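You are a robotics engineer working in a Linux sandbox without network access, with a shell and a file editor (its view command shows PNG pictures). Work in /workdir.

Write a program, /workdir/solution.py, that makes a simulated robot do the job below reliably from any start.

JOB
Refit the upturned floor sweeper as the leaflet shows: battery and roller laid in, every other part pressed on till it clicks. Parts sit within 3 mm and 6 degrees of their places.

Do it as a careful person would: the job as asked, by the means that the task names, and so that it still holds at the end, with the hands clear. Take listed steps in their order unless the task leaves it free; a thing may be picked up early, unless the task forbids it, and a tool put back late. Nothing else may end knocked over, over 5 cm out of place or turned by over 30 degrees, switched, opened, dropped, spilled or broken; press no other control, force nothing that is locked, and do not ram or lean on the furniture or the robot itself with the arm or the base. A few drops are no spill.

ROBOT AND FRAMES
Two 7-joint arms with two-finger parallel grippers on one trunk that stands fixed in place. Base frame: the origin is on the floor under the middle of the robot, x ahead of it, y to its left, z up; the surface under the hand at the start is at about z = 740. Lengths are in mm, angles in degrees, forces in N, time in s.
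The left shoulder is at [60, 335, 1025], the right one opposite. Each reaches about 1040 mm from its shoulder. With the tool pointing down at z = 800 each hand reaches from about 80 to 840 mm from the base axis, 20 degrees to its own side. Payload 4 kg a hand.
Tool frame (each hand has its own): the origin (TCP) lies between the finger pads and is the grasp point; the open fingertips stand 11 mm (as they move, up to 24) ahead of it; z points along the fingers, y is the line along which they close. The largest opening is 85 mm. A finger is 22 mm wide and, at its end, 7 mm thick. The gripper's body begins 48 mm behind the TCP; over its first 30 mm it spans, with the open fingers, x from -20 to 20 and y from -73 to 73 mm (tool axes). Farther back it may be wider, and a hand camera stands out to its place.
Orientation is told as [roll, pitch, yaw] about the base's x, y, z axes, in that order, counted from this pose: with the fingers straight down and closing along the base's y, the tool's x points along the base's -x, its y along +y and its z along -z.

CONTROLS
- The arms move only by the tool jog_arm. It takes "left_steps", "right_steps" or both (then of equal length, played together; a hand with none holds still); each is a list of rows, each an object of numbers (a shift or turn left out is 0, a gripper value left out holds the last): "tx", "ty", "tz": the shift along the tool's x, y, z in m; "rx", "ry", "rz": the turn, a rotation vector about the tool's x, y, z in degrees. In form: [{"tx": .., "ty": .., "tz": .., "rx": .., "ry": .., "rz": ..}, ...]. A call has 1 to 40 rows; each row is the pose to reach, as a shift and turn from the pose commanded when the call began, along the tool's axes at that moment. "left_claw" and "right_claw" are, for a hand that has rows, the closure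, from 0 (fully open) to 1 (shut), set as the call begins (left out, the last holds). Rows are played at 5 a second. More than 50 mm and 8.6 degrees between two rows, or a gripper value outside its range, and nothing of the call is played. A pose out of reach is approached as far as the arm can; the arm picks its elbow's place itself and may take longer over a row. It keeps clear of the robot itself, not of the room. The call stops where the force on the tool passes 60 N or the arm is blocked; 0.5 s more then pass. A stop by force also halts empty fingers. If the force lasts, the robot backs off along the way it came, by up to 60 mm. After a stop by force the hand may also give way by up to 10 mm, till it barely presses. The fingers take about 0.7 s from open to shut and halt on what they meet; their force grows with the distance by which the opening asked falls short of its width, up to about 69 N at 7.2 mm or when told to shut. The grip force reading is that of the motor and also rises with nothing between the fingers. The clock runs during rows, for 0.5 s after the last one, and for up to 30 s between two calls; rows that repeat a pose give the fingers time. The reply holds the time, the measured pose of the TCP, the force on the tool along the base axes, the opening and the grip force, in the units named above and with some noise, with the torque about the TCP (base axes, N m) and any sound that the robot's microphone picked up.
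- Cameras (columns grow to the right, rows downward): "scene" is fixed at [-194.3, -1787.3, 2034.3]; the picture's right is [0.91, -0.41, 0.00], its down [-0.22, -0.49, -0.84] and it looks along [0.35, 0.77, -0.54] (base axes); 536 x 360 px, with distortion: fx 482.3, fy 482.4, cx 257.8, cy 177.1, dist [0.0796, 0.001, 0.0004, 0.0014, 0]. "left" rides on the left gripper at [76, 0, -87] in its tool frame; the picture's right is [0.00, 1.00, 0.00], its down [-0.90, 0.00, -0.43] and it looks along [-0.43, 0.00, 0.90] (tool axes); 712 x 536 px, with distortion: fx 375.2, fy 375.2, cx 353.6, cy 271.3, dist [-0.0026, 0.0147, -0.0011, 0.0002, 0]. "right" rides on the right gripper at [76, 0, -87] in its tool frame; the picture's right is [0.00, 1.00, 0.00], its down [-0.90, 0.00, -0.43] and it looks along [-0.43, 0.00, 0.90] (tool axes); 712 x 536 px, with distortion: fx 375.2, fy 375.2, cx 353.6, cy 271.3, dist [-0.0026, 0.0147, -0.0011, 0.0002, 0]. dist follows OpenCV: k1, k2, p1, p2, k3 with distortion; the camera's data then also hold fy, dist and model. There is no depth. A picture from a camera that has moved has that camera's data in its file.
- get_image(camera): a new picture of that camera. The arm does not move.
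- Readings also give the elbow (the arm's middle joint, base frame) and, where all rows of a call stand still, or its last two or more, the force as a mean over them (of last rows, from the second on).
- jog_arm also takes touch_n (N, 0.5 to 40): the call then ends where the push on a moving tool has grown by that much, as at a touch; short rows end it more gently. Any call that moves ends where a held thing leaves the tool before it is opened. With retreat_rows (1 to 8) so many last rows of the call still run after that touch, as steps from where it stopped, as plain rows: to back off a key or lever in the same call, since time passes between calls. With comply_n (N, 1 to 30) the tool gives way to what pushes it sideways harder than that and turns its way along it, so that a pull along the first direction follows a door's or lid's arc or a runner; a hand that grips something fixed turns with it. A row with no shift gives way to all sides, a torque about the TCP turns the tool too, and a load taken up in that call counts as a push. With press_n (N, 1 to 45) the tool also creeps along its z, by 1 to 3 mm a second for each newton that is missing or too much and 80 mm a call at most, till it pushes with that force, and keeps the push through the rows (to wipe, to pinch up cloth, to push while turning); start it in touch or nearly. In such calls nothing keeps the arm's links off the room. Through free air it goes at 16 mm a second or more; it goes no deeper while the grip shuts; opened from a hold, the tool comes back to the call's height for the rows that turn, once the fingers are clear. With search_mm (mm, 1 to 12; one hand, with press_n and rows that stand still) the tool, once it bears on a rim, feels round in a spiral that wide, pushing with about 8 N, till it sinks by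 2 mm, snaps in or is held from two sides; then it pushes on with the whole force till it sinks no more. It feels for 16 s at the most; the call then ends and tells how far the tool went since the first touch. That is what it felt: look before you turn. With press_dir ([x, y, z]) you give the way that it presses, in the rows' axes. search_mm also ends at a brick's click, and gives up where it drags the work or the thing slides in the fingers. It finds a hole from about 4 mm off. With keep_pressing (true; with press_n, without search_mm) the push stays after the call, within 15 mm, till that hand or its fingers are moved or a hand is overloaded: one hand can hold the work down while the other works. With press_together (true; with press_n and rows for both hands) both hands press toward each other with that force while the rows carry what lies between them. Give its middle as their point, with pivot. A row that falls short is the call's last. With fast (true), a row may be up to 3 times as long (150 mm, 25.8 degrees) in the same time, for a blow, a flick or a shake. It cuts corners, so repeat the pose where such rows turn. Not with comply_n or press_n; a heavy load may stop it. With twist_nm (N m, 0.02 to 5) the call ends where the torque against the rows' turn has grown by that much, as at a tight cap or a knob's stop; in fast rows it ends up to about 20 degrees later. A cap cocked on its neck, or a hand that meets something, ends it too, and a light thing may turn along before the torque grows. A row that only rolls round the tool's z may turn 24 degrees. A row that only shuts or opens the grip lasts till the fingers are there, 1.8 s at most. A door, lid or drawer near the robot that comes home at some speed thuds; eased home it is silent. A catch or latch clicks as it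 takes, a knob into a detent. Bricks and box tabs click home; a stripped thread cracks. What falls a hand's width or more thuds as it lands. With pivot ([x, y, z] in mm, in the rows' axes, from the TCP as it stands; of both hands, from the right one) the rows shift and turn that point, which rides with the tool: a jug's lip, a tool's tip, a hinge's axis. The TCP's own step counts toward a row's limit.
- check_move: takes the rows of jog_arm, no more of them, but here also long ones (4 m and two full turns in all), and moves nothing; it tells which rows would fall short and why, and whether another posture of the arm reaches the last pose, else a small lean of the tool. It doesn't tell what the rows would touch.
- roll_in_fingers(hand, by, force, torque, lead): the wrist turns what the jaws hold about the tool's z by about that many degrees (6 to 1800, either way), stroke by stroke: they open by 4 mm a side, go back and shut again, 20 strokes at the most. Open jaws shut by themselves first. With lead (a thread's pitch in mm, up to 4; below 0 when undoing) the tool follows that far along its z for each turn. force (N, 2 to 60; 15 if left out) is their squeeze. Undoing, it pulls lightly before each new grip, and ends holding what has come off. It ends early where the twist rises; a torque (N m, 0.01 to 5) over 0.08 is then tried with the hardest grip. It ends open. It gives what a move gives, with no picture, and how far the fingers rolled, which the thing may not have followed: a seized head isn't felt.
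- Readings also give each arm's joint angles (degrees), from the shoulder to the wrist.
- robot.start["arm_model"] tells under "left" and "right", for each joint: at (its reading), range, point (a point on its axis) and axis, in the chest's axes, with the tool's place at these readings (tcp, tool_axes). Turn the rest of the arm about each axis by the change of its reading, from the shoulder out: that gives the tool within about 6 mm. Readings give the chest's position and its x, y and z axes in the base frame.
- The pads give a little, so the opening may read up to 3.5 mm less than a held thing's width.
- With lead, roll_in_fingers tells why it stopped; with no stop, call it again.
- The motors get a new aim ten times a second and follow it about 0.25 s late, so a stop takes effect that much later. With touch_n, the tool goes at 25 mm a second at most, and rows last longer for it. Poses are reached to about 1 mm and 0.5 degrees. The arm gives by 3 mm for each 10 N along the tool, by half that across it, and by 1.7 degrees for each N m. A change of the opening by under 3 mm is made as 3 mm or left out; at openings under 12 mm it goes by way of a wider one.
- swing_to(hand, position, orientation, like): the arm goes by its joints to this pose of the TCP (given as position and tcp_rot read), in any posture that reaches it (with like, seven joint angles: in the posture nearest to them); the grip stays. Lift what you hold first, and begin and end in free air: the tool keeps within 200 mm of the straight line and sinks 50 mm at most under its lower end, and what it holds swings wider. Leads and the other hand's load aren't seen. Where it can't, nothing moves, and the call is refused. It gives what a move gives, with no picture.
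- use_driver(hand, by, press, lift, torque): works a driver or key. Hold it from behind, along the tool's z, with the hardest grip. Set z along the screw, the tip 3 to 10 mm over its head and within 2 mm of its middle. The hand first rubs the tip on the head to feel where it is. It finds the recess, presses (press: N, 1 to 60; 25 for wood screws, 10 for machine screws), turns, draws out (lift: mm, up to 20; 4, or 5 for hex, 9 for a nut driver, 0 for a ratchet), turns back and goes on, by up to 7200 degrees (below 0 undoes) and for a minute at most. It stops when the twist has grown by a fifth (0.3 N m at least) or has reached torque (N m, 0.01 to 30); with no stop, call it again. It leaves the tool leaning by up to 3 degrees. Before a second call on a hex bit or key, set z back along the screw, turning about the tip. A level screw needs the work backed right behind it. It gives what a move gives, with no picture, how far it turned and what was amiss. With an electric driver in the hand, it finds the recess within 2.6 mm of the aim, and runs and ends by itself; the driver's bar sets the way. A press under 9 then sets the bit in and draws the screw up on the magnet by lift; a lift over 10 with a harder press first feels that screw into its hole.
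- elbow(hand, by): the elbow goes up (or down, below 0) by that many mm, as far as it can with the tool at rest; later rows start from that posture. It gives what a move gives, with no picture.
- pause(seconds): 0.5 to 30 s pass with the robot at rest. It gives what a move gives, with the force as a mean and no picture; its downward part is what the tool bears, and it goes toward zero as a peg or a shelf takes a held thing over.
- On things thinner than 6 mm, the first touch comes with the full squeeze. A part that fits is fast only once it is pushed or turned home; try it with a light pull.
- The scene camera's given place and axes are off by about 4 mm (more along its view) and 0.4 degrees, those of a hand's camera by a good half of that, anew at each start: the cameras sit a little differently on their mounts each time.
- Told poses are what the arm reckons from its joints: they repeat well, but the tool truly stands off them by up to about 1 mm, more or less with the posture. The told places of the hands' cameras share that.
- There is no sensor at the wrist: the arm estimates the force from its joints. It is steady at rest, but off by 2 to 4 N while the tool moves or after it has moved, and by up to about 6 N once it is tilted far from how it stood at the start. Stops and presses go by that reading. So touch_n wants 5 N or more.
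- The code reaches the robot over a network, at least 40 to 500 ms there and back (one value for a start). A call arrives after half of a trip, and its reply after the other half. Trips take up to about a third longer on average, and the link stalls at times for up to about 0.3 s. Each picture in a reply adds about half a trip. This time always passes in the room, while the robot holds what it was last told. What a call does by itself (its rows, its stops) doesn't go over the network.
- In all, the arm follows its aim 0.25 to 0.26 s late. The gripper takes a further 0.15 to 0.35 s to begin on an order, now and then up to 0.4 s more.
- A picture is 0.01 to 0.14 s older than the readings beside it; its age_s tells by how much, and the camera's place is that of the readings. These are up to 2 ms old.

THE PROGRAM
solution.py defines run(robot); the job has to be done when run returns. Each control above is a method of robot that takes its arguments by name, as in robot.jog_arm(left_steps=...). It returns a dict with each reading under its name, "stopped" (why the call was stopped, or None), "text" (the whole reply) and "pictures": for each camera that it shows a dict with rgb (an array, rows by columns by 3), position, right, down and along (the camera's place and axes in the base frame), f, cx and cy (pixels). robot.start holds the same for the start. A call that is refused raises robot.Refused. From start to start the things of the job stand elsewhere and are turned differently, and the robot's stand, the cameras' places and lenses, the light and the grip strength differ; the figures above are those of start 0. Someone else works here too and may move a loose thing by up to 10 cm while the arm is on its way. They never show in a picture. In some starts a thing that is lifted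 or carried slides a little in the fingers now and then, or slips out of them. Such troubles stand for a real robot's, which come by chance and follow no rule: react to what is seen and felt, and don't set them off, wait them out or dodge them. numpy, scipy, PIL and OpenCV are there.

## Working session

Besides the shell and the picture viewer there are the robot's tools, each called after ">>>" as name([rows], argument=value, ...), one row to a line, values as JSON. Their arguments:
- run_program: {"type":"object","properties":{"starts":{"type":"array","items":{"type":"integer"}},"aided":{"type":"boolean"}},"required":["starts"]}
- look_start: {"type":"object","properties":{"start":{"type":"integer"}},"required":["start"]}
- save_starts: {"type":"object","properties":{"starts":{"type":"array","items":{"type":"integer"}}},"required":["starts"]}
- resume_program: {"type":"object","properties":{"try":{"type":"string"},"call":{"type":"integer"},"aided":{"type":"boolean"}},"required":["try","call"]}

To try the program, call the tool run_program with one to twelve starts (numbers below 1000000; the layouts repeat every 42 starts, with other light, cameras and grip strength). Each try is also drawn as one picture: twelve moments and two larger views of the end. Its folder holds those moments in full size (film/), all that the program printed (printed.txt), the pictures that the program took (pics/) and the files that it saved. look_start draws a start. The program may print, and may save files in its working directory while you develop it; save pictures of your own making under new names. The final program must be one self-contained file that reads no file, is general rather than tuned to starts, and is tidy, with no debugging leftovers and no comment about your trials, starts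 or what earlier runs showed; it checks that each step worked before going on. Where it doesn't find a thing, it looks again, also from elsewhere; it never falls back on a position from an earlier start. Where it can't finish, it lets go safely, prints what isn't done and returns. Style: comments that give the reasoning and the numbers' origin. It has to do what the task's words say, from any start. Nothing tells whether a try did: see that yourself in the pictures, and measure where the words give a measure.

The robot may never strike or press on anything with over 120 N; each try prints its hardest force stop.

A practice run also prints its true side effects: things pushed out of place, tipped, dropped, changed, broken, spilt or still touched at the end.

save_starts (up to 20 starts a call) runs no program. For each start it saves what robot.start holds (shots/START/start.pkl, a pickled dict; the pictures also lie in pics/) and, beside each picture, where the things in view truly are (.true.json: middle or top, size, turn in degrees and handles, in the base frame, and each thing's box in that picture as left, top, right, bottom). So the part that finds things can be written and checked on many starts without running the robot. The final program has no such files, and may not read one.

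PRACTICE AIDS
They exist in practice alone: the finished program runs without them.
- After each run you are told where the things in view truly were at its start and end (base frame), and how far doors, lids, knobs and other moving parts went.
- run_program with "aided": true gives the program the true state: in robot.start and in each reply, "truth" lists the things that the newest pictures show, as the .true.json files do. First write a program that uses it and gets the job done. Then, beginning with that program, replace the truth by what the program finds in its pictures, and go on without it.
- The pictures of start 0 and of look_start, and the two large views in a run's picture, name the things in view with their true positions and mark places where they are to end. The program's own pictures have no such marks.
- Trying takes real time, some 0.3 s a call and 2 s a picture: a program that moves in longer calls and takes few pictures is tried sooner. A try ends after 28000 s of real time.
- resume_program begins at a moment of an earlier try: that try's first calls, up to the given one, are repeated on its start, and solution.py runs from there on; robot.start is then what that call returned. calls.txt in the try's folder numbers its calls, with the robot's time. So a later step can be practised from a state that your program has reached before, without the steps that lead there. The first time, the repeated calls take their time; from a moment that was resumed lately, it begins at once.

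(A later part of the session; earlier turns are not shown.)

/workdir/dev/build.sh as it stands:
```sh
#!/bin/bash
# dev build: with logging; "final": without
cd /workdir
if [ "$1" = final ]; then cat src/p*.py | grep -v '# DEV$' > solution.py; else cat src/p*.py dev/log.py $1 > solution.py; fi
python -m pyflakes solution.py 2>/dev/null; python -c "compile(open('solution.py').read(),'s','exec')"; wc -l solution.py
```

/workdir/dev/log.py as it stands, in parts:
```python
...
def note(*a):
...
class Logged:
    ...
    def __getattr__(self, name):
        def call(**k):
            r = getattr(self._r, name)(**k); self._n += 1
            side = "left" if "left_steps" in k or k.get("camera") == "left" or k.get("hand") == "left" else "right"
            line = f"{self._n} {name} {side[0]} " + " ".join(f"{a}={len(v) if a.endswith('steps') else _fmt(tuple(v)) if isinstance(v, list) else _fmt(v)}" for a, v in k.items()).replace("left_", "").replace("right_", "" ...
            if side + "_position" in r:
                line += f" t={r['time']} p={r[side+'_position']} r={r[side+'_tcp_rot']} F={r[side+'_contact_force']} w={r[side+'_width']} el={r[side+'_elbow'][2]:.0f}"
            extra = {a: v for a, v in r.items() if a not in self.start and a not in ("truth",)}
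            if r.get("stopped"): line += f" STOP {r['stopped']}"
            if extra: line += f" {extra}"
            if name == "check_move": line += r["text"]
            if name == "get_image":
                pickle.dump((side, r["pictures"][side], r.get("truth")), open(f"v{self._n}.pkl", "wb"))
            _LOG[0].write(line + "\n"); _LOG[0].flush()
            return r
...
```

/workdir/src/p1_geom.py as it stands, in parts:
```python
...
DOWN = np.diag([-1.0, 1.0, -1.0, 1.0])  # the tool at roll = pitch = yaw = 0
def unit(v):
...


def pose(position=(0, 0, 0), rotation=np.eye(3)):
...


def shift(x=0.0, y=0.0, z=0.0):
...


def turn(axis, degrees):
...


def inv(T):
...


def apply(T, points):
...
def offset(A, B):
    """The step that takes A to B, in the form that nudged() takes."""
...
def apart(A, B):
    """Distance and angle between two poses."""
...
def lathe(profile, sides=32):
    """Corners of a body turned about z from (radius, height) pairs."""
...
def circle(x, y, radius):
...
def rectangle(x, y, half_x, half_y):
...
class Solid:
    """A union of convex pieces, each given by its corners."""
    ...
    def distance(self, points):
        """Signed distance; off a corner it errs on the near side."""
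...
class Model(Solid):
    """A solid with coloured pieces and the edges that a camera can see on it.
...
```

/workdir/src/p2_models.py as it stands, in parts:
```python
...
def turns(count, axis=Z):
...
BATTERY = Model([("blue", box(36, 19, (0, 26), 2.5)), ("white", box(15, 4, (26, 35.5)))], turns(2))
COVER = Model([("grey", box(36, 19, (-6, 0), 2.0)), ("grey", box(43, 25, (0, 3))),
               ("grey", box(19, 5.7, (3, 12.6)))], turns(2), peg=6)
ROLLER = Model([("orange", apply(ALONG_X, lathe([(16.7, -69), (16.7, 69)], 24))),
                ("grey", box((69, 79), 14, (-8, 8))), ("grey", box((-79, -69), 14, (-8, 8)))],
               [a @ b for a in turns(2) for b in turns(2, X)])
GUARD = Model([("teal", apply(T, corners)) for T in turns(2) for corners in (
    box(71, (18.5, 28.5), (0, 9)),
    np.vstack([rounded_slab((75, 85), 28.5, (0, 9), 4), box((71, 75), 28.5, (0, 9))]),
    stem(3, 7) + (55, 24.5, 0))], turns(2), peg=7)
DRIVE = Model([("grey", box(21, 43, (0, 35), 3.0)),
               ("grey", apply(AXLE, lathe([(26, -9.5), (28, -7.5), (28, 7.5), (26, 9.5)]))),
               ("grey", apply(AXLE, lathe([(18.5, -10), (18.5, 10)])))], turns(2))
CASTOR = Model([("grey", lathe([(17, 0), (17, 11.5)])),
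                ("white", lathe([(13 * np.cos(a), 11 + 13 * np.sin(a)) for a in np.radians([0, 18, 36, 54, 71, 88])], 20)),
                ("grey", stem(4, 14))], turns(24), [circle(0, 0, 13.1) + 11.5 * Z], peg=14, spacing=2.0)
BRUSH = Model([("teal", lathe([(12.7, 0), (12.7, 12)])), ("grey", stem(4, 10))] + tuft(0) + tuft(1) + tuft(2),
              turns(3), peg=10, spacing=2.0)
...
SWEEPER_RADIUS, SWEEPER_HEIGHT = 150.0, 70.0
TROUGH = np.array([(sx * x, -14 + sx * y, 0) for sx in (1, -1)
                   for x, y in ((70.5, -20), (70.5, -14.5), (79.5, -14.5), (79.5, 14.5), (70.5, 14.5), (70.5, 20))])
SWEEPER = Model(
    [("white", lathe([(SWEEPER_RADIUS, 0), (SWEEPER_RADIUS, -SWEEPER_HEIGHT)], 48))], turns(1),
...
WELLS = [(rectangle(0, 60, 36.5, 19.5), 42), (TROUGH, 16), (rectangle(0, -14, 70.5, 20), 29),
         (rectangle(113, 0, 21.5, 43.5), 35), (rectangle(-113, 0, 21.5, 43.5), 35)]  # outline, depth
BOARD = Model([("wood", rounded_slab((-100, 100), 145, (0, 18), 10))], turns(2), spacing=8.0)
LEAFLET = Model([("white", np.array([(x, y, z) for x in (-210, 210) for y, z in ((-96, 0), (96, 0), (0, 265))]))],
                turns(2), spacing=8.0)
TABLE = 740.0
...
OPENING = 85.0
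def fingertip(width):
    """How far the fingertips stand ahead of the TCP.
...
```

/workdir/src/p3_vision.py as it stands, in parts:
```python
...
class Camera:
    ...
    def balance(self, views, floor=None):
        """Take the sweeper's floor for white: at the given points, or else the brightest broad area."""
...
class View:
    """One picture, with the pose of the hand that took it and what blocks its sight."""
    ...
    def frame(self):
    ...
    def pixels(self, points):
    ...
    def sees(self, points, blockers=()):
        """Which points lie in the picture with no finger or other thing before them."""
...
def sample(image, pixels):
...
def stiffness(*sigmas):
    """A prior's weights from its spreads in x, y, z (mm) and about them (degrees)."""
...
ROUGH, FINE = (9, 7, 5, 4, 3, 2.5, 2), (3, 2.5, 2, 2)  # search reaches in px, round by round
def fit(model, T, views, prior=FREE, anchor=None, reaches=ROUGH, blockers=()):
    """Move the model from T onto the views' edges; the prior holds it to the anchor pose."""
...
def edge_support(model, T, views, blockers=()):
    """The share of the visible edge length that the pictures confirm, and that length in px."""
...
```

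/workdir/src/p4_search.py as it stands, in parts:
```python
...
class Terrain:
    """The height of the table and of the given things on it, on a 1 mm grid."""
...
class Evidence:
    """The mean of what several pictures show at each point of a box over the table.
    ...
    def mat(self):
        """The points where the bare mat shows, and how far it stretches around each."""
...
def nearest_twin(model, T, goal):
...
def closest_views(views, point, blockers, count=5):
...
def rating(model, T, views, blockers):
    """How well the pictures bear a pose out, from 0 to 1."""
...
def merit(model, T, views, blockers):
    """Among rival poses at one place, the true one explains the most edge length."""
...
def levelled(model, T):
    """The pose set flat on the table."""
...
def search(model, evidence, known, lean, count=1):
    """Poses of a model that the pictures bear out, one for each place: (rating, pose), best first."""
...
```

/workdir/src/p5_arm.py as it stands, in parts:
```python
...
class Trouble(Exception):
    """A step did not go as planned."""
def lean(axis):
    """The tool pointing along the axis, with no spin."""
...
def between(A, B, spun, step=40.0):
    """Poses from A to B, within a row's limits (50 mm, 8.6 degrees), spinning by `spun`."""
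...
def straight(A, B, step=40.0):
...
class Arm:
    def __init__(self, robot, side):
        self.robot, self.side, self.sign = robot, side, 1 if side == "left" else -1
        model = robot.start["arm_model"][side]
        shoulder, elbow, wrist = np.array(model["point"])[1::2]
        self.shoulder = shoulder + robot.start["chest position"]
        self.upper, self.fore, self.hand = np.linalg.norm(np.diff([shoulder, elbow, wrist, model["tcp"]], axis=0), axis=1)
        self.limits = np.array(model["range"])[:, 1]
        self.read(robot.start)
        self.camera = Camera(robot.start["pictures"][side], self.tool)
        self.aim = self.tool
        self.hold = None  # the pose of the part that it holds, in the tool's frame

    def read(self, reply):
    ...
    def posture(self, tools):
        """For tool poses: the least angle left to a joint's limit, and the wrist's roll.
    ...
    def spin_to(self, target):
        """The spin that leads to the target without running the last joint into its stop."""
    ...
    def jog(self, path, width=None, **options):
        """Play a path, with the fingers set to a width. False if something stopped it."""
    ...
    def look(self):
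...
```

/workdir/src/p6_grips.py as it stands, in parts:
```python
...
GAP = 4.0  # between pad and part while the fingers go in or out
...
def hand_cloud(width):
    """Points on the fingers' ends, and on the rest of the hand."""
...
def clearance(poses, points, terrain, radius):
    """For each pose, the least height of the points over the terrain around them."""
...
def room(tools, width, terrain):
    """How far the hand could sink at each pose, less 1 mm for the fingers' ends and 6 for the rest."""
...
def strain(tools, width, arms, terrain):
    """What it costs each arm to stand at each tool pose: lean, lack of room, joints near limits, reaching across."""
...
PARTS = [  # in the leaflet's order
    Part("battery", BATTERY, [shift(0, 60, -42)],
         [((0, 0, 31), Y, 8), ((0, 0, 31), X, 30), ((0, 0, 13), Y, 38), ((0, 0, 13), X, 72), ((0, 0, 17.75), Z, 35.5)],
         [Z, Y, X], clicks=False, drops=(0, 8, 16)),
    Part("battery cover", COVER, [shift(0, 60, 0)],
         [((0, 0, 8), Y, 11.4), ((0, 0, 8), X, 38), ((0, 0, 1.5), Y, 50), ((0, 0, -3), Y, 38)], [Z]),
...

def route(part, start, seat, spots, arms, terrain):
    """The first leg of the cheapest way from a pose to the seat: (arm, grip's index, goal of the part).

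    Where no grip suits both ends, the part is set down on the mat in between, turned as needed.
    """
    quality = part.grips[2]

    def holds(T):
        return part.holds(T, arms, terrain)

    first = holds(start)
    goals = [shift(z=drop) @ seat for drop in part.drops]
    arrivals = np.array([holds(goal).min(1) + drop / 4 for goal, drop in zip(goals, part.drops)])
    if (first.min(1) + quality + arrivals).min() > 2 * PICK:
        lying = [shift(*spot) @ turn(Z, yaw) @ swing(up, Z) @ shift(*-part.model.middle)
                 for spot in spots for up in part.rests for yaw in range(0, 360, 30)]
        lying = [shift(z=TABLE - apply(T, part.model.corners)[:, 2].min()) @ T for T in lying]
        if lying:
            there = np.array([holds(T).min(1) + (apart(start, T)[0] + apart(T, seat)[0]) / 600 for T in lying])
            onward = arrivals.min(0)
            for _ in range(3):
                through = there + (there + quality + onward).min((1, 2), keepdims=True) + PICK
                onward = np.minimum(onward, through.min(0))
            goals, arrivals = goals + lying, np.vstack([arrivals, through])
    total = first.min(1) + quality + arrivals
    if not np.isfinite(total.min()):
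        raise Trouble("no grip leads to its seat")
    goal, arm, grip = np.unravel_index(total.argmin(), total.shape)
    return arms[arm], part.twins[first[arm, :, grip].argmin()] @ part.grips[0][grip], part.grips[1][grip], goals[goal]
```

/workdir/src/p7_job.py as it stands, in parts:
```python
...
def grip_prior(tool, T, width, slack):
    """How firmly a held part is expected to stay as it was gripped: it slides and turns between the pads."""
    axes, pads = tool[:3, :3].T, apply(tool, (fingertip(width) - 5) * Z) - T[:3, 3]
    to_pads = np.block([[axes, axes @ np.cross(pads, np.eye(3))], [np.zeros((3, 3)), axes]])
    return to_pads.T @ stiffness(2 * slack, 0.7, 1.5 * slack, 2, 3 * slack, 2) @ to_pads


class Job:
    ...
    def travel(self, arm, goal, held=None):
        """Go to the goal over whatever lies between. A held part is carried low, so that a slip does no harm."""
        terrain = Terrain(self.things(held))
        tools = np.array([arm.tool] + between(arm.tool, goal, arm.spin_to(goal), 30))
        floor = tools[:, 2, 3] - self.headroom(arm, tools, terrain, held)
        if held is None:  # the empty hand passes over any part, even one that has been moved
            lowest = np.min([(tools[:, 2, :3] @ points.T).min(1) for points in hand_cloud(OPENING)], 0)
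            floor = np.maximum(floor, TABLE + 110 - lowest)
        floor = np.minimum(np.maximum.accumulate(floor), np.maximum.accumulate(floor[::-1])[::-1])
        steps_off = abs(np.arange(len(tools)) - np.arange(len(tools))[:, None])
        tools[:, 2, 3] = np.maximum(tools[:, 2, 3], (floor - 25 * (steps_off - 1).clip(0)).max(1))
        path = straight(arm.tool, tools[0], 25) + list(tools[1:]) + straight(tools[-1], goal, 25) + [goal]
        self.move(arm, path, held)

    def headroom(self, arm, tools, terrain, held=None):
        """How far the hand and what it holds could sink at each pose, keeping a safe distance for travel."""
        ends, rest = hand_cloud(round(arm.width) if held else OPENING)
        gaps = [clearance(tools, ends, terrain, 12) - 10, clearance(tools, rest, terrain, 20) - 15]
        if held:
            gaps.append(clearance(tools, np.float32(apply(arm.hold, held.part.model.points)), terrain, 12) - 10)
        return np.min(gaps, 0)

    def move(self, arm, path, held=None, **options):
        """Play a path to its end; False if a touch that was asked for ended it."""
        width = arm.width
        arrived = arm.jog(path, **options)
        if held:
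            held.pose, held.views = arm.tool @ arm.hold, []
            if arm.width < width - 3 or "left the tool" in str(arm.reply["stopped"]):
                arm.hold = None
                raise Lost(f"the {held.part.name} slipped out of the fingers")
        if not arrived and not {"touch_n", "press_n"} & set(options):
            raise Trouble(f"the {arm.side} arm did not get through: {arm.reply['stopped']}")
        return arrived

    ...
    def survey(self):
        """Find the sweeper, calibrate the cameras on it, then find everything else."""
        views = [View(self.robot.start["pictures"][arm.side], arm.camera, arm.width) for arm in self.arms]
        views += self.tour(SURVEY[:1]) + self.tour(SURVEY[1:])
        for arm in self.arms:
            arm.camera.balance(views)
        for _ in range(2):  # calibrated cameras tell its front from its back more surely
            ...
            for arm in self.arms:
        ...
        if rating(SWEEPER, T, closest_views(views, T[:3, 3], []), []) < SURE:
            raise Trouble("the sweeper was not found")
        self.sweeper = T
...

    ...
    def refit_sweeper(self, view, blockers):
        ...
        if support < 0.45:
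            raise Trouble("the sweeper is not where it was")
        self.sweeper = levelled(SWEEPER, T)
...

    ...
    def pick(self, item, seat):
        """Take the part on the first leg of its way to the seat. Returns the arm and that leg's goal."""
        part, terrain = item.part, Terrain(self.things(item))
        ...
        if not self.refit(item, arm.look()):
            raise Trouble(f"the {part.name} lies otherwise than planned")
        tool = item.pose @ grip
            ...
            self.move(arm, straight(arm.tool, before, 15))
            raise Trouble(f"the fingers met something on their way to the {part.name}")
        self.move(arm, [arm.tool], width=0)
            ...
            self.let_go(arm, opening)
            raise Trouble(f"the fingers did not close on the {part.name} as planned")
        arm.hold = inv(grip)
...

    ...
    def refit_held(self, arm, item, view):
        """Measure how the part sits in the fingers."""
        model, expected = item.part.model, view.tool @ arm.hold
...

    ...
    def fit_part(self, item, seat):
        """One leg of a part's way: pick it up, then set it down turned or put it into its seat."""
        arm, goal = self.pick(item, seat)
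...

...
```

>>> run_program(starts=[2,5,10], aided=true)

```text
start 2: the program ran to its end; ended at 111 s after 40 calls; force stops 0; side effects: none; picture: runs/011_start2/film.png
truly, at the start (base frame, mm): floor sweeper middle [584.0, -14.0, 775.0], turned -93.0 degrees; battery pack middle [683.0, 225.0, 776.0], turned -90.0 degrees; brush roller middle [488.0, 480.0, 757.0], turned 174.0 degrees; battery cover middle [694.0, -279.0, 761.0], turned -93.0 degrees; roller guard middle [547.0, -374.0, 759.0], turned -3.0 degrees; drive unit middle [439.0, 261.0, 779.0], turned 139.0 degrees; side brush middle [591.0, 225.0, 759.0], turned -90.0 degrees; drive unit middle [487.0, -268.0, 788.0], turned -3.0 degrees; side brush middle [603.0, -274.0, 759.0], turned -93.0 degrees; ball castor middle [796.0, 326.0, 757.0], turned 74.0 degrees; roller board middle [580.0, 260.0, 749.0], turned -90.0 degrees; guard board middle [590.0, -314.0, 749.0], turned -93.0 degrees
truly, at the end (base frame, mm): floor sweeper middle [584.0, -14.0, 775.0], turned -93.0 degrees; battery pack middle [688.0, 317.0, 776.0], turned -89.0 degrees; brush roller middle [488.0, 480.0, 757.0], turned 174.0 degrees; battery cover middle [694.0, -279.0, 761.0], turned -93.0 degrees; roller guard middle [547.0, -374.0, 759.0], turned -3.0 degrees; drive unit middle [439.0, 261.0, 779.0], turned 139.0 degrees; side brush middle [591.0, 225.0, 759.0], turned -90.0 degrees; drive unit middle [487.0, -268.0, 788.0], turned -3.0 degrees; side brush middle [603.0, -274.0, 759.0], turned -93.0 degrees; ball castor middle [796.0, 326.0, 757.0], turned 74.0 degrees; roller board middle [580.0, 260.0, 749.0], turned -90.0 degrees; peg board middle [625.0, 278.0, 466.0],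 turned -90.0 degrees; sweeper leaflet middle [883.0, -134.0, 873.0], turned -96.0 degrees; guard board middle [590.0, -314.0, 749.0], turned -93.0 degrees

start 5: the program ran to its end; ended at 120 s after 45 calls; force stops 0; side effects: none; picture: runs/011_start5/film.png
truly, at the start (base frame, mm): floor sweeper middle [614.0, 9.0, 775.0], turned -90.0 degrees; battery pack middle [677.0, 266.0, 776.0], turned -88.0 degrees; brush roller middle [551.0, 453.0, 757.0], turned 179.0 degrees; battery cover middle [697.0, -227.0, 761.0], turned -90.0 degrees; roller guard middle [555.0, -329.0, 759.0], turned 0.0 degrees; drive unit middle [473.0, 283.0, 779.0], turned 93.0 degrees; side brush middle [585.0, 263.0, 759.0], turned -88.0 degrees; drive unit middle [466.0, -231.0, 779.0], turned 115.0 degrees; side brush middle [605.0, -227.0, 759.0], turned -90.0 degrees; ball castor middle [671.0, 363.0, 763.0], turned -88.0 degrees; roller board middle [573.0, 297.0, 749.0], turned -88.0 degrees; guard board middle [595.0, -267.0, 749.0], turned -90.0 degrees
truly, at the end (base frame, mm): floor sweeper middle [614.0, 9.0, 775.0], turned -90.0 degrees; battery pack middle [674.0, 9.0, 786.0], turned -89.0 degrees; brush roller middle [551.0, 453.0, 757.0], turned 179.0 degrees; battery cover middle [697.0, -227.0, 761.0], turned -90.0 degrees; roller guard middle [555.0, -329.0, 759.0], turned 0.0 degrees; drive unit middle [473.0, 283.0, 779.0], turned 93.0 degrees; side brush middle [585.0, 263.0, 759.0], turned -88.0 degrees; drive unit middle [466.0, -231.0, 779.0], turned 115.0 degrees; side brush middle [605.0, -227.0, 759.0], turned -90.0 degrees; ball castor middle [671.0, 363.0, 763.0], turned -88.0 degrees; sweeper leaflet middle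 [884.0, -10.0, 873.0], turned -92.0 degrees; guard board middle [595.0, -267.0, 749.0], turned -90.0 degrees; roller board middle [573.0, 297.0, 749.0], turned -88.0 degrees

start 10: the program ran to its end; ended at 128 s after 47 calls; force stops 0; side effects: none; picture: runs/011_start10/film.png
truly, at the start (base frame, mm): floor sweeper middle [535.0, 56.0, 775.0], turned -89.0 degrees; battery pack middle [615.0, 342.0, 776.0], turned -87.0 degrees; brush roller middle [488.0, 460.0, 775.0], turned 40.0 degrees; battery cover middle [633.0, -187.0, 761.0], turned -92.0 degrees; roller guard middle [399.0, -329.0, 755.0], turned 94.0 degrees; drive unit middle [392.0, 300.0, 779.0], turned 144.0 degrees; side brush middle [523.0, 337.0, 759.0], turned -87.0 degrees; drive unit middle [426.0, -181.0, 788.0], turned -2.0 degrees; side brush middle [542.0, -184.0, 759.0], turned -92.0 degrees; ball castor middle [606.0, 439.0, 763.0], turned -87.0 degrees; roller board middle [510.0, 372.0, 749.0], turned -87.0 degrees; guard board middle [530.0, -224.0, 749.0], turned -92.0 degrees; sweeper leaflet middle [842.0, 138.0, 873.0], turned -101.0 degrees
truly, at the end (base frame, mm): floor sweeper middle [535.0, 56.0, 775.0], turned -89.0 degrees; battery pack middle [595.0, 58.0, 786.0], turned -89.0 degrees; brush roller middle [488.0, 460.0, 775.0], turned 40.0 degrees; battery cover middle [633.0, -187.0, 761.0], turned -92.0 degrees; roller guard middle [399.0, -329.0, 755.0], turned 94.0 degrees; drive unit middle [392.0, 300.0, 779.0], turned 143.0 degrees; side brush middle [523.0, 337.0, 759.0], turned -87.0 degrees; drive unit middle [426.0, -181.0, 788.0], turned -2.0 degrees; side brush middle [542.0, -184.0, 759.0], turned -92.0 degrees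; ball castor middle [606.0, 439.0, 763.0], turned -87.0 degrees; sweeper leaflet middle [842.0, 138.0, 873.0], turned -101.0 degrees; guard board middle [530.0, -224.0, 749.0], turned -92.0 degrees; roller board middle [510.0, 372.0, 749.0], turned -87.0 degrees
```

```bash
cd /workdir; grep -n "#" runs/011_start2/log.txt | cut -c1-200; tail -22 runs/011_start5/log.txt | cut -c1-260; tail -8 runs/011_start10/log.txt | cut -c1-260
```

```text
33:# found roller guard 0.88 <[546.4, -373.0, 757.5] [-0.2, -0.2, 176.8]>
34:# found roller 0.82 <[487.6, 480.5, 756.7] [32.0, -0.1, 173.7]>
35:# found side brush 0.79 <[579.7, 225.6, 758.0] [-0.8, -0.0, 149.9]>
36:# found side brush 0.76 <[591.3, -273.1, 757.3] [-0.2, 1.9, -93.0]>
37:# found battery 0.77 <[682.5, 225.4, 757.1] [0.8, -0.3, 90.0]>
38:# found drive unit 0.75 <[454.8, 235.2, 778.3] [37.2, -89.7, -95.6]>
39:# found drive unit 0.74 <[486.4, -267.7, 757.6] [-0.0, 0.2, -3.0]>
40:# found battery cover 0.75 <[693.0, -278.6, 757.3] [0.5, -0.6, -93.0]>
41:# found ball castor 0.63 <[798.1, 328.7, 759.5] [135.6, 1.6, -44.2]>
42:# route battery left 30.00 <[683.2, 225.1, 808.8] [-0.3, -0.8, 180.0]> <[643.1, -17.5, 768.0] [0.0, 0.0, -93.5]>
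45:# refit battery 0.83 <[682.2, 225.4, 757.3] [-0.1, -0.4, 89.7]> [0.4, 0.9]
52:# TROUBLE the fingers did not close on the battery as planned
# found ball castor 0.75 <[670.1, 362.8, 757.3] [2.1, 5.2, 8.9]>
# route battery left 30.00 <[677.8, 265.7, 808.7] [-0.4, -1.0, -177.5]> <[673.5, 8.9, 768.0] [0.0, 0.0, -89.6]>
33 jog_arm l steps=18 t=102.0 p=[679.1, 264.8, 858.7] r=[-0.7, -1.1, -177.7] F=[-0.7, -0.5, -0.5] w=85.1 el=1280 {"left joints allow a turn about the tool's z of": [210.0, -190.0]}
34 get_image l camera=left {'taken': ''}
# refit battery 0.83 <[677.0, 266.0, 757.8] [0.4, 0.2, -87.8]> [0.8, 1.4]
35 jog_arm l steps=5 claw=0.41 t=103.8 p=[676.8, 266.6, 839.6] r=[-0.2, 0.5, -177.7] F=[-0.8, -1.0, 0.4] w=50.6 el=1282 {'left_mean force': [-0.61, -1.0, 0.22], 'right_mean force': [-0.74, 1.16, 1.3], "left joints allow a turn about the tool's z of": [210.0, -
36 jog_arm l steps=8 touch_n=10 t=106.0 p=[676.2, 266.0, 809.4] r=[-0.2, 0.4, -177.7] F=[-0.7, -0.4, 1.4] w=50.6 el=1270 {"left joints allow a turn about the tool's z of": [210.0, -190.0]}
37 jog_arm l steps=1 claw=1.00 t=107.4 p=[676.3, 265.9, 809.6] r=[-0.3, 0.5, -177.7] F=[-0.5, -0.3, 1.5] w=30.1 el=1270 {'left_mean force': [-0.84, -0.56, 1.45], 'right_mean force': [-0.72, 1.19, 1.32], "left joints allow a turn about the tool's z of": [210.0,
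38 jog_arm l steps=12 t=110.8 p=[673.1, 9.1, 871.4] r=[0.2, -0.3, -179.7] F=[-1.4, -0.7, -2.0] w=30.1 el=1207 {'left_mean force': [-1.29, -1.15, -1.64], 'right_mean force': [-0.73, 1.31, 0.92], "left joints allow a turn about the tool's z of": [210.0, -150.0]}
39 get_image l camera=left {'taken': ''}
# held 0.78 [0.9, -0.0, 0.3, -0.0, -0.0, 0.1]
# sweeper 0.85 <[613.2, 8.5, 810.2] [0.0, -0.1, -89.6]> [0.4, 0.1]
# error [0.0, 0.5, -51.4, 0.3, -0.4, 0.2]
40 jog_arm l steps=3 t=112.2 p=[673.2, 9.0, 867.0] r=[0.0, 0.1, -179.7] F=[-1.7, -0.2, -2.1] w=30.1 el=1209 {'left_mean force': [-1.37, -0.13, -2.04], 'right_mean force': [-0.68, 1.32, 0.89], "left joints allow a turn about the tool's z of": [210.0, -160.0]}
41 jog_arm l steps=17 touch_n=8 t=116.2 p=[672.3, 8.8, 819.9] r=[0.0, 0.1, -179.2] F=[-0.3, -0.6, -0.9] w=30.1 el=1197 {"left joints allow a turn about the tool's z of": [210.0, -160.0]}
# down [0.0, 0.1, 0.3, -0.0, 0.0, -0.0]
42 jog_arm l steps=1 claw=0.54 t=117.4 p=[672.4, 8.8, 820.2] r=[0.0, 0.1, -179.2] F=[-0.9, 0.1, -0.2] w=39.0 el=1197 {'left_mean force': [-0.63, -0.19, -0.39], 'right_mean force': [-0.72, 1.3, 0.93], "left joints allow a turn about the tool's z of": [210.0, -1
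43 jog_arm l steps=3 t=118.6 p=[672.3, 9.0, 855.6] r=[0.0, 0.1, -179.2] F=[-0.4, -1.3, -1.1] w=39.0 el=1207 {"left joints allow a turn about the tool's z of": [210.0, -160.0]}
44 jog_arm l steps=2 claw=0.00 t=120.1 p=[672.0, 8.7, 875.2] r=[0.0, 0.1, -179.2] F=[-0.5, -1.0, -0.2] w=85.1 el=1211 {"left joints allow a turn about the tool's z of": [210.0, -150.0]}
45 get_image l camera=left {'taken': ''}
# refit battery 0.00 <[673.2, 8.8, 767.9] [0.1, -0.0, -89.3]> [0.0, 0.0]
# TROUBLE the battery is not where it was
43 jog_arm l steps=17 touch_n=8 t=124.1 p=[594.8, 58.3, 819.4] r=[0.0, 0.4, -179.0] F=[-0.2, 1.2, -1.5] w=30.0 el=1285 {"left joints allow a turn about the tool's z of": [230.0, -180.0]}
# down [0.5, -0.2, 0.3, 0.0, 0.0, 0.0]
44 jog_arm l steps=1 claw=0.54 t=125.3 p=[595.0, 58.2, 819.7] r=[-0.4, 0.2, -179.0] F=[0.8, 1.3, -0.8] w=39.2 el=1283 {'left_mean force': [0.57, 1.22, -1.42], 'right_mean force': [-0.28, 0.12, -0.39], "left joints allow a turn about the tool's z of": [230.0, -
45 jog_arm l steps=3 t=126.5 p=[595.2, 58.0, 854.8] r=[-0.4, 0.2, -179.0] F=[0.5, 2.1, -0.9] w=39.2 el=1296 {"left joints allow a turn about the tool's z of": [230.0, -180.0]}
46 jog_arm l steps=2 claw=0.00 t=127.9 p=[594.6, 58.1, 874.8] r=[-0.3, 0.3, -178.9] F=[1.0, -1.0, -0.5] w=85.2 el=1304 {"left joints allow a turn about the tool's z of": [230.0, -180.0]}
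47 get_image l camera=left {'taken': ''}
# refit battery 0.00 <[594.7, 58.0, 767.9] [0.2, -0.0, -88.6]> [0.0, 0.0]
# TROUBLE the battery is not where it was
```

```bash
cd /workdir && python - <<'EOF'
s=open('/workdir/src/p2_models.py').read()
a=s.index('SWEEPER = Model('); b=s.index('BOARD = Model(')
s=s[:a]+'''WELLS = [(rectangle(0, 60, 36.5, 19.5), 42), (rectangle(0, -14, 79.5, 14.5), 16), (rectangle(0, -14, 70.5, 20), 29),
         (rectangle(113, 0, 21.5, 43.5), 35), (rectangle(-113, 0, 21.5, 43.5), 35)]  # outline, depth


class Sweeper(Model):
    hollows = Solid([np.vstack([outline + 3 * Z, outline - depth * Z]) for outline, depth in WELLS])

    def hides(self, points, eye, grow=-0.2):
        """What lies in a well shows through its mouth."""
        mouth = points + (eye - points) * (points[:, 2:] / (points[:, 2:] - eye[2])).clip(0)
        shows = (self.hollows.distance(points) < 1) & (self.hollows.distance(mouth) < 0.3)
        return super().hides(points, eye, grow) & ~shows


SWEEPER = Sweeper(
    [("white", lathe([(SWEEPER_RADIUS, 0), (SWEEPER_RADIUS, -SWEEPER_HEIGHT)], 48))], turns(1),
    [circle(0, 0, SWEEPER_RADIUS), circle(0, 121, 4.5), rectangle(0, 60, 36.5, 19.5), TROUGH,
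     rectangle(0, -92, 52, 27.5), circle(55, 10.5, 3.5), circle(-55, -38.5, 3.5)]
    + [line for s in (-1, 1) for line in (
        rectangle(113 * s, 0, 21.5, 43.5), rectangle(42 * s, 120, 9, 6), rectangle(122 * s, 66, 4, 7),
        circle(90 * s, 88, 11), circle(90 * s, 88, 7.5), circle(90 * s, 88, 4.5),
        circle(60 * s, 45, 3), circle(122 * s, -60, 3), circle(85 * s, -100, 3))],
    spacing=4.0, edges=False)
'''+s[b:]
open('/workdir/src/p2_models.py','w').write(s)
s=open('/workdir/dev/log.py').read()
s=s.replace('''a not in ("truth",)}''','''a not in ("truth", "taken") and "allow a turn" not in a and "mean force" not in a}''')
open('/workdir/dev/log.py','w').write(s)
s=open('/workdir/src/p6_grips.py').read()
s=s.replace('''def route(part, start, seat, spots, arms, terrain):
    """The first leg of the cheapest way from a pose to the seat: (arm, grip's index, goal of the part).

    Where no grip suits both ends, the part is set down on the mat in between, turned as needed.
    """
    quality = part.grips[2]
''','''def route(part, start, seat, spots, arms, terrain, failed=()):
    """The first leg of the cheapest way from a pose to the seat: the arm, its grip and width, the part's goal.

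    Where no grip suits both ends, the part is set down on the mat in between, turned as needed.
    Grips like those that have failed cost more.
    """
    grips, widths, quality = part.grips
    for grip, width in failed:
        alike = (grips[:, :3, 2] @ (part.twins @ grip)[:, :3, 2].T).max(1) > 0.99
        quality = quality + 3 * (alike & (widths == width))
''').replace("@ part.grips[0][grip], part.grips[1][grip], goals[goal]","@ grips[grip], widths[grip], goals[goal]")
open('/workdir/src/p6_grips.py','w').write(s)
EOF
cat > src/p7_scene.py <<'EOF'


# ----------------------------------------------------------------------------
# What is known of the things on the table.
# ----------------------------------------------------------------------------
class Lost(Trouble):
    """A part is not where it was thought to be."""


@dataclass(eq=False)
class Thing:
    model: Model
    part: Part = None                           # for the things that are to be fitted
    pose: np.ndarray = None                     # where it was last known to be
    views: list = field(default_factory=list)   # pictures that show it there
    seat: np.ndarray = None                     # its place in the sweeper's frame, once it is fitted
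    failed: list = field(default_factory=list)  # grips that did not work on it


WHOLE_TABLE = (260, -750, TABLE - 6), (1100, 750, TABLE + 90)
SURE = 0.5  # true poses rate 0.55 to 0.9, wrong ones mostly under 0.45
WIDE = (14, 11) + ROUGH  # search reaches for close pictures, where a millimetre is about 3 px


def chevron(T, views):
    """Which way the V of the roller's blades points: above 0 if, on top, it is toward the roller's +y."""
    total = 0.0
    for view in views:
        points = ROLLER.patches[abs(ROLLER.patches[:, 0]) < 62]
        facing = (unit(points * (0, 1, 1)) * unit(apply(inv(T), view.frame[:3, 3]) - points)).sum(1) > 0.55
        points = points[facing & view.sees(apply(T, points))]
        if len(points):
            along, around = (sum(k * sample(view.rgb, view.pixels(apply(T, points + k * step))).sum(1) for k in (1, -1))
                             for step in (X, unit(np.cross(points, X))))
            total += np.sign(points[:, 0]) @ (along * around)
    return total


class Scene:
    def __init__(self):
        self.sweeper = Thing(SWEEPER)
        self.parts = [Thing(part.model, part) for part in PARTS for _ in part.seats]
        self.things = [self.sweeper, Thing(BOARD), Thing(BOARD), Thing(LEAFLET)] + self.parts
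        self.mat = None

    def solids(self, *without):
        """Everything whose place is known, as (model, pose) pairs."""
        return [(thing.model, thing.pose if thing.seat is None else self.sweeper.pose @ thing.seat)
                for thing in self.things if thing not in without and thing.pose is not None]

    def calibrate(self, views):
        """Find the sweeper, and take each camera's errors and colour cast from it. True if that worked."""
        cameras = {view.camera for view in views}
        for camera in cameras:
            camera.balance(views)
        for _ in range(2):  # calibrated cameras tell its front from its back more surely
            found = search(SWEEPER, Evidence(views, *WHOLE_TABLE), [], 0)
            if not found:
                return False
            T = levelled(SWEEPER, calibrate(SWEEPER, found[0][1], views, stiffness(30, 30, 0.5, 0.2, 0.2, 10)))
            for camera in cameras:
                camera.balance(views, apply(T, SWEEPER.patches[SWEEPER.patch_normals[:, 2] > 0.9]))
        self.sweeper.pose, self.mat = T, Evidence(views, *WHOLE_TABLE, [(SWEEPER, T)]).mat()
        return edge_support(SWEEPER, T, closest_views(views, T[:3, 3], []))[0] > 0.6

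    def confirmed(self, thing, views):
        """Whether a thing is still in its place, as far as the pictures show that place."""
        model, known = thing.model, self.solids(thing)
        middle = apply(thing.pose, model.middle * (model is not SWEEPER)) + 5 * Z
        views = [view for view in closest_views(views, middle, known) if np.linalg.norm(view.frame[:3, 3] - middle) < 420]
        if len(views) < 2:
            return True
        T = fit(model, thing.pose, views, stiffness(5, 5, 2, 4, 4, 5), blockers=known)
        if rating(model, T, views, known) < SURE:
            return False
        thing.pose, thing.views = T if thing.part else levelled(model, T), views
        return True

    def review(self, views, box, on_sweeper):
        """Search a box for all that is missing or has moved, on top of the sweeper too if so told.

        Grey parts come last, when the rest is known and no longer distracts.
        """
        missing = [thing for thing in self.things if thing.seat is None
                   and (thing.pose is None or not self.confirmed(thing, views))]
        for thing in missing:
            if thing.part:
                thing.pose = None
        for model in SWEEPER, BOARD, LEAFLET, GUARD, ROLLER, BRUSH, BATTERY, DRIVE, COVER, CASTOR:
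            wanted = [thing for thing in missing if thing.model is model]
            if not wanted:
                continue
            loose = wanted[0].part is not None
            known = [] if model is SWEEPER else self.solids(*wanted, *self.parts * (not loose))
            masked = [solid for solid in known if solid[0] is not BOARD and not (solid[0] is SWEEPER and on_sweeper)]
            found = search(model, Evidence(views, *box, masked), known, 0.15 * loose, len(wanted))
            note("found", len(wanted), wanted[0].part and wanted[0].part.name, *[x for pair in found[:3] for x in pair])  # DEV
            found = [T for rated, T in found if rated > SURE]
            if not loose:  # a sliver of something else can rate well, but explains little
                found.sort(key=lambda T: -merit(model, T, views, known))
            for thing, T in zip(wanted, found):
                thing.views = closest_views(views, apply(T, model.middle) + 5 * Z, known)
                thing.pose = T @ turn(Z, 180 * (model is ROLLER and chevron(T, thing.views) < 0))

    def refit(self, thing, view):
        """Measure a part in a close picture. True if it lies as expected."""
        model, known, before = thing.model, self.solids(thing), thing.pose
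        fits = [fit(model, before @ move, [view], stiffness(5, 5, 2, 4, 4, 5), reaches=WIDE, blockers=known)
                for move in [np.eye(4), *thing.part.lookalikes]]
        T = max(fits, key=lambda T: merit(model, T, [view] + thing.views[:2], known))
        rated = rating(model, T, [view], known)
        note("refit", thing.part.name, rated, T, apart(before, T))  # DEV
        if rated < SURE - 0.05:
            raise Lost(f"the {thing.part.name} is not where it was")
        thing.pose, thing.views = T, [view] + thing.views
        return np.all(np.less(apart(before, T), (12, 15)))

    def refit_sweeper(self, view):
        """The sweeper's pose as this picture has it, the arm's own small errors included; None if it has moved."""
        blockers = self.solids(self.sweeper)
        T = fit(SWEEPER, self.sweeper.pose, [view], stiffness(10, 10, 1.5, 0.5, 0.5, 5), reaches=WIDE, blockers=blockers)
        support = edge_support(SWEEPER, T, [view], blockers)[0]
        note("sweeper", support, T, apart(self.sweeper.pose, T))  # DEV
        if support < SURE:
            return None
        self.sweeper.pose = levelled(SWEEPER, T)
        return T

    def spots(self, thing):
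        """Free places on the mat to set a part down: two on either side, roomy and easy to reach."""
        points, bare = self.mat
        terrain, spots = Terrain(self.solids(thing)), []
        cleared = cv2.distanceTransform(np.uint8(terrain.height == TABLE), cv2.DIST_L2, 3)
        free = np.minimum(bare, cleared[tuple((points[:, :2] - terrain.CORNER).astype(int).T)]) - thing.model.radius
        for side in 1, 1, -1, -1:
            worth = free.clip(None, 70) - np.linalg.norm(points[:, :2] - (540, 400 * side), axis=1) / 8
            best = np.where(free > 10, worth, -np.inf).argmax()
            if free[best] > 10:
                spots.append(points[best])
                free[np.linalg.norm(points - points[best], axis=1) < 100] = 0
        return spots
EOF
rm src/p7_job.py; cat > src/p8_job.py <<'EOF'


# ----------------------------------------------------------------------------
# The job.
# ----------------------------------------------------------------------------
# Where the left hand takes pictures of the table, as x, y and yaw; the right hand mirrors it.
SURVEY = [(610, 300, 15), (560, 450, 90), (560, 130, 90), (520, 60, 180), (540, 150, 270), (540, 330, 180)]
SECOND_SURVEY = [(700, 330, 180), (660, 520, 140), (620, 150, 150), (420, 560, 60), (380, 250, 0), (400, 30, 20)]
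SURVEY_HEIGHT = 1040  # the fingers stay above the leaflet, the tallest thing there


def grip_prior(tool, T, width, slack):
    """How firmly a held part is expected to stay as it was gripped: it slides and turns between the pads."""
    axes, pads = tool[:3, :3].T, apply(tool, (fingertip(width) - 5) * Z) - T[:3, 3]
    to_pads = np.block([[axes, axes @ np.cross(pads, np.eye(3))], [np.zeros((3, 3)), axes]])
    return to_pads.T @ stiffness(2 * slack, 0.7, 1.5 * slack, 2, 3 * slack, 2) @ to_pads


class Job:
    def __init__(self, robot):
        self.robot, self.scene = robot, Scene()
        self.arms = [Arm(robot, side) for side in ("left", "right")]

    # Moving about ---------------------------------------------------------
    def move(self, arm, path, **options):
        """Play a path to its end; False if a touch that was asked for ended it."""
        width = arm.width
        arrived = arm.jog(path, **options)
        if arm.held:
            thing = arm.held
            thing.pose, thing.views = arm.tool @ arm.hold, []
            if arm.width < width - 3 or "left the tool" in str(arm.reply["stopped"]):
                arm.held = None
                raise Lost(f"the {thing.part.name} slipped out of the fingers")
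        if not arrived and not {"touch_n", "press_n"} & set(options):
            raise Trouble(f"the {arm.side} arm did not get through: {arm.reply['stopped']}")
        return arrived

    def headroom(self, arm, tools, terrain):
        """How far the hand and what it holds could sink at each pose, keeping a safe distance for travel."""
        ends, rest = hand_cloud(round(arm.width))
        gaps = [clearance(tools, ends, terrain, 12) - 10, clearance(tools, rest, terrain, 20) - 15]
        if arm.held:
            gaps.append(clearance(tools, np.float32(apply(arm.hold, arm.held.model.points)), terrain, 12) - 10)
        return np.min(gaps, 0)

    def raised(self, arm, tool):
        """The pose, lifted as far as travel needs."""
        return shift(z=-min(0, self.headroom(arm, tool[None], Terrain(self.scene.solids(arm.held)))[0])) @ tool

    def travel(self, arm, goal):
        """Go to the goal over whatever lies between. A held part is carried low, so that a slip does no harm."""
        tools = np.array([arm.tool] + between(arm.tool, goal, arm.spin_to(goal), 30))
        floor = tools[:, 2, 3] - self.headroom(arm, tools, Terrain(self.scene.solids(arm.held)))
        if not arm.held:  # the empty hand passes over any part, even one that has been moved
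            lowest = (tools[:, 2, :3] @ np.vstack(hand_cloud(round(arm.width))).T).min(1)
            floor = np.maximum(floor, TABLE + 100 - lowest)
        floor = np.minimum(np.maximum.accumulate(floor), np.maximum.accumulate(floor[::-1])[::-1])
        steps_off = abs(np.arange(len(tools)) - np.arange(len(tools))[:, None])
        tools[:, 2, 3] = np.maximum(tools[:, 2, 3], (floor - 25 * (steps_off - 1).clip(0)).max(1))
        self.move(arm, straight(arm.tool, tools[0], 25) + list(tools[1:]) + straight(tools[-1], goal, 25) + [goal])

    def park(self, arm):
        goal = shift(380, 480 * arm.sign, 1080) @ turn(Z, 90 * arm.sign) @ DOWN
        if apart(arm.tool, goal)[0] > 30:
            self.travel(arm, goal)

    def use(self, arm):
        self.park(self.arms[arm is self.arms[0]])

    # Looking --------------------------------------------------------------
    def tour(self, stations):
        """Pictures of the whole table, by one hand after the other."""
        views = []
        for arm in self.arms:
            self.use(arm)
            for x, y, yaw in stations:
                self.travel(arm, shift(x, arm.sign * y, SURVEY_HEIGHT) @ turn(Z, arm.sign * yaw) @ DOWN)
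                views.append(arm.look())
        return views

    def survey(self):
        views = [View(self.robot.start["pictures"][arm.side], arm.camera, arm.width) for arm in self.arms]
        for stations in SURVEY, SECOND_SURVEY:
            views += self.tour(stations)
            if self.scene.calibrate(views):
                self.scene.review(views, WHOLE_TABLE, on_sweeper=False)
                if all(thing.pose is not None for thing in self.scene.things):
                    break
        if self.scene.mat is None:
            raise Trouble("the sweeper was not found")

    def look_around(self, point, start_yaw):
        """Review the table around a point, from three sides."""
        point, views = np.r_[point[:2], TABLE + 40], []
        arm = self.arms[int(point[1] < 0)]
        self.use(arm)
        outward = unit((point - arm.shoulder) * (1, 1, 0))
        for yaw in start_yaw + np.array([0, 120, 240]):
            # 40 mm aside and 190 mm back puts the point in the middle of the picture. Far off, the tool has to lean.
            tools = np.array([self.raised(arm, shift(*point) @ lean(slope * outward - Z) @ turn(-Z, arm.sign * yaw) @ shift(40, 0, -190))
                              for slope in (0, 0.2, -0.2, 0.4, 0.7, 1.1)])
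            for tool in tools[arm.posture(tools)[0] > 5][:1]:
                self.travel(arm, tool)
                views.append(arm.look())
        self.scene.review(views, (point - (240, 240, 46), point + (240, 240, 98)), on_sweeper=True)

    def look_for(self, thing):
        """Find a part again: around its last place, all over the table, and on the sweeper."""
        last, thing.pose = thing.pose, None
        if last is not None:
            self.look_around(last[:3, 3], 40)
        for stations in SURVEY, SECOND_SURVEY:
            if thing.pose is None:
                self.scene.review(self.tour(stations), WHOLE_TABLE, on_sweeper=False)
            if thing.pose is None:
                self.look_around(self.scene.sweeper.pose[:3, 3], 40 + 60 * (stations is SURVEY))
        return thing.pose is not None

    def find_sweeper(self, arm, view):
        """The sweeper has been moved: find it in this picture, and in one from higher up if need be."""
        scene, views = self.scene, [view]
        for rise in 60, 0:
            held = [(arm.held.model, view.tool @ arm.hold) for view in views if arm.held]
            middle = scene.sweeper.pose[:3, 3]
            for rated, T in search(SWEEPER, Evidence(views, middle - (280, 280, 76), middle + (280, 280, 20), held), held, 0)[:1]:
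                note("found sweeper", rated, T)  # DEV
                if rated > SURE + 0.1:
                    scene.sweeper.pose = T
                    return
            if rise:
                self.move(arm, straight(arm.tool, shift(z=rise) @ arm.tool, 20))
                views.append(arm.look())
        raise Trouble("the sweeper is not where it was")

    # Handling a part ------------------------------------------------------
    def pick(self, thing, seat):
        """Take the part on the first leg of its way to the seat. Returns the arm and that leg's goal."""
        scene, part = self.scene, thing.part
        terrain = Terrain(scene.solids(thing))
        arm, grip, width, goal = route(part, thing.pose, scene.sweeper.pose @ seat, scene.spots(thing), self.arms, terrain, thing.failed)
        note("route", part.name, arm.side, width, thing.pose @ grip @ DOWN, goal)  # DEV
        self.use(arm)
        self.travel(arm, self.raised(arm, shift(z=15) @ thing.pose @ grip @ shift(z=-35)))
        if not scene.refit(thing, arm.look()):
            raise Trouble(f"the {part.name} lies otherwise than planned")
        tool = thing.pose @ grip
        opening = max(min(OPENING, width + 2 * gap) for gap in (GAP, 7, 10)
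                      if gap == GAP or room(tool[None], width + 2 * gap, terrain)[0] >= 0)
        before = tool @ shift(z=-30)
        self.move(arm, straight(arm.tool, before, 15) + [before] * 3, width=opening)
        self.move(arm, straight(arm.tool, tool, 5) + [tool], touch_n=10)
        thing.failed.append((grip, width))
        if apart(arm.tool, tool)[0] > 3:
            raise Lost(f"the fingers met something on their way to the {part.name}")
        self.move(arm, [arm.tool], width=0)
        if not -4.5 < arm.width - width < 2.5:  # the pads give by up to 3.5 mm
            self.move(arm, [arm.tool], width=opening)
            raise Lost(f"the fingers did not close on the {part.name} as planned")
        thing.failed.pop()
        arm.held, arm.hold = thing, inv(grip)
        return arm, goal

    def let_go(self, arm):
        """Open the fingers a little and draw them back."""
        arm.held = None
        self.move(arm, [arm.tool], width=min(OPENING, arm.width + 2 * GAP + 1))
        self.withdraw(arm)

    def withdraw(self, arm):
        """Draw the empty fingers back, and open them fully."""
        self.move(arm, straight(arm.tool, arm.tool @ shift(z=-35), 12))
        self.move(arm, straight(arm.tool, shift(z=20) @ arm.tool, 12), width=OPENING)

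    def refit_held(self, arm, view):
        """Measure how the part sits in the fingers."""
        model, expected = arm.held.model, view.tool @ arm.hold
        T = fit(model, expected, [view], grip_prior(view.tool, expected, arm.width, 1), reaches=WIDE)
        support = edge_support(model, T, [view])[0]
        note("held", support, offset(arm.hold, inv(view.tool) @ T) * (1, 1, 1, 57.3, 57.3, 57.3))  # DEV
        arm.hold, arm.held.pose = inv(view.tool) @ T, T

    def line_up(self, arm, goal, on_sweeper):
        """Bring the held part just over its goal. Returns the tool's pose for the goal."""
        scene, thing = self.scene, arm.held
        tools = goal @ thing.part.twins @ inv(arm.hold)
        spins = np.array([abs(arm.spin_to(tool)) for tool in tools])
        costs = strain(tools, arm.width, [arm], Terrain(scene.solids(thing)))[0].clip(0, 100) + spins / 200
        goal = goal @ thing.part.twins[costs.argmin()]
        relative = inv(scene.sweeper.pose) @ goal
        clear = TABLE + SWEEPER_HEIGHT * on_sweeper - apply(goal, thing.model.corners)[:, 2].min()
        self.travel(arm, self.raised(arm, shift(z=clear + 10) @ goal @ inv(arm.hold)))
        for _ in range(4):
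            view = arm.look()
            self.refit_held(arm, view)
            if on_sweeper:
                sweeper = scene.refit_sweeper(view)
                if sweeper is None:
                    self.find_sweeper(arm, view)
                    self.travel(arm, self.raised(arm, shift(z=clear + 10) @ scene.sweeper.pose @ relative @ inv(arm.hold)))
                    continue
                goal = sweeper @ relative
            above = shift(z=clear + 5) @ goal @ inv(arm.hold)
            error = offset(thing.pose, goal)
            note("error", error * (1, 1, 1, 57.3, 57.3, 57.3))  # DEV
            self.move(arm, straight(arm.tool, above, 5) + [above] * 2)
            if not on_sweeper or (np.linalg.norm(error[:2]) < 1.5 and np.linalg.norm(error[3:]) < 0.03):
                break
        return goal @ inv(arm.hold)

    def advance(self, thing, seat):
        """One leg of a part's way: pick it up, then set it down turned or put it into its seat."""
        scene = self.scene
        arm, goal = self.pick(thing, seat)
        last = apart(goal, scene.sweeper.pose @ seat)[0] < 20
        tool = self.line_up(arm, goal, last)
        self.move(arm, straight(arm.tool, tool, 3) + [tool], touch_n=8)
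        note("down", offset(arm.tool, tool))  # DEV
        if last and thing.part.clicks:
            self.move(arm, [arm.tool] * 8, press_n=30, press_dir=-Z)
            note("pressed", offset(arm.tool, tool))  # DEV
        self.let_go(arm)
        if last:
            view = arm.look()
            S = scene.refit_sweeper(view)
            thing.pose = nearest_twin(thing.model, S @ seat, thing.pose)
            scene.refit(thing, view)
            note("result", offset(np.eye(4), nearest_twin(thing.model, inv(S @ seat) @ thing.pose, np.eye(4))) * (1, 1, 1, 57.3, 57.3, 57.3))  # DEV
            thing.seat = seat

    def fit_in(self, thing):
        """Bring one part into its seat, starting over whenever something goes wrong."""
        taken = [other.seat for other in self.scene.parts]
        seats = [seat for seat in thing.part.seats if not any(seat is other for other in taken)]
        lost = thing.pose is None
        for _ in range(6):
            if lost and not self.look_for(thing):
                raise Trouble(f"the {thing.part.name} was not found")
            lost = False
            try:
                self.advance(thing, min(seats, key=lambda seat: apart(self.scene.sweeper.pose @ seat, thing.pose)[0]))
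            except Trouble as trouble:
                note("TROUBLE", trouble)  # DEV
                lost = isinstance(trouble, Lost)
                for arm in self.arms:
                    if arm.held:
                        raise
                    if arm.width < OPENING - 2:
                        self.withdraw(arm)
            if thing.seat is not None:
                return
        raise Trouble(f"the {thing.part.name} would not go into its place")

    def run(self):
        self.survey()
        for thing in self.scene.parts:
            self.fit_in(thing)
        for arm in self.arms:
            self.park(arm)


def run(robot):
    robot = Logged(robot)  # DEV
    try:
        Job(robot).run()
    except Trouble as trouble:
        print("Not done:", trouble)
EOF
sed -i "s/        self.hold = None  # the pose of the part that it holds, in the tool's frame/        self.held = self.hold = None  # the thing in its fingers, and that thing's pose in the tool's frame/" src/p5_arm.py; dev/build.sh
```

```text
1524 solution.py
```

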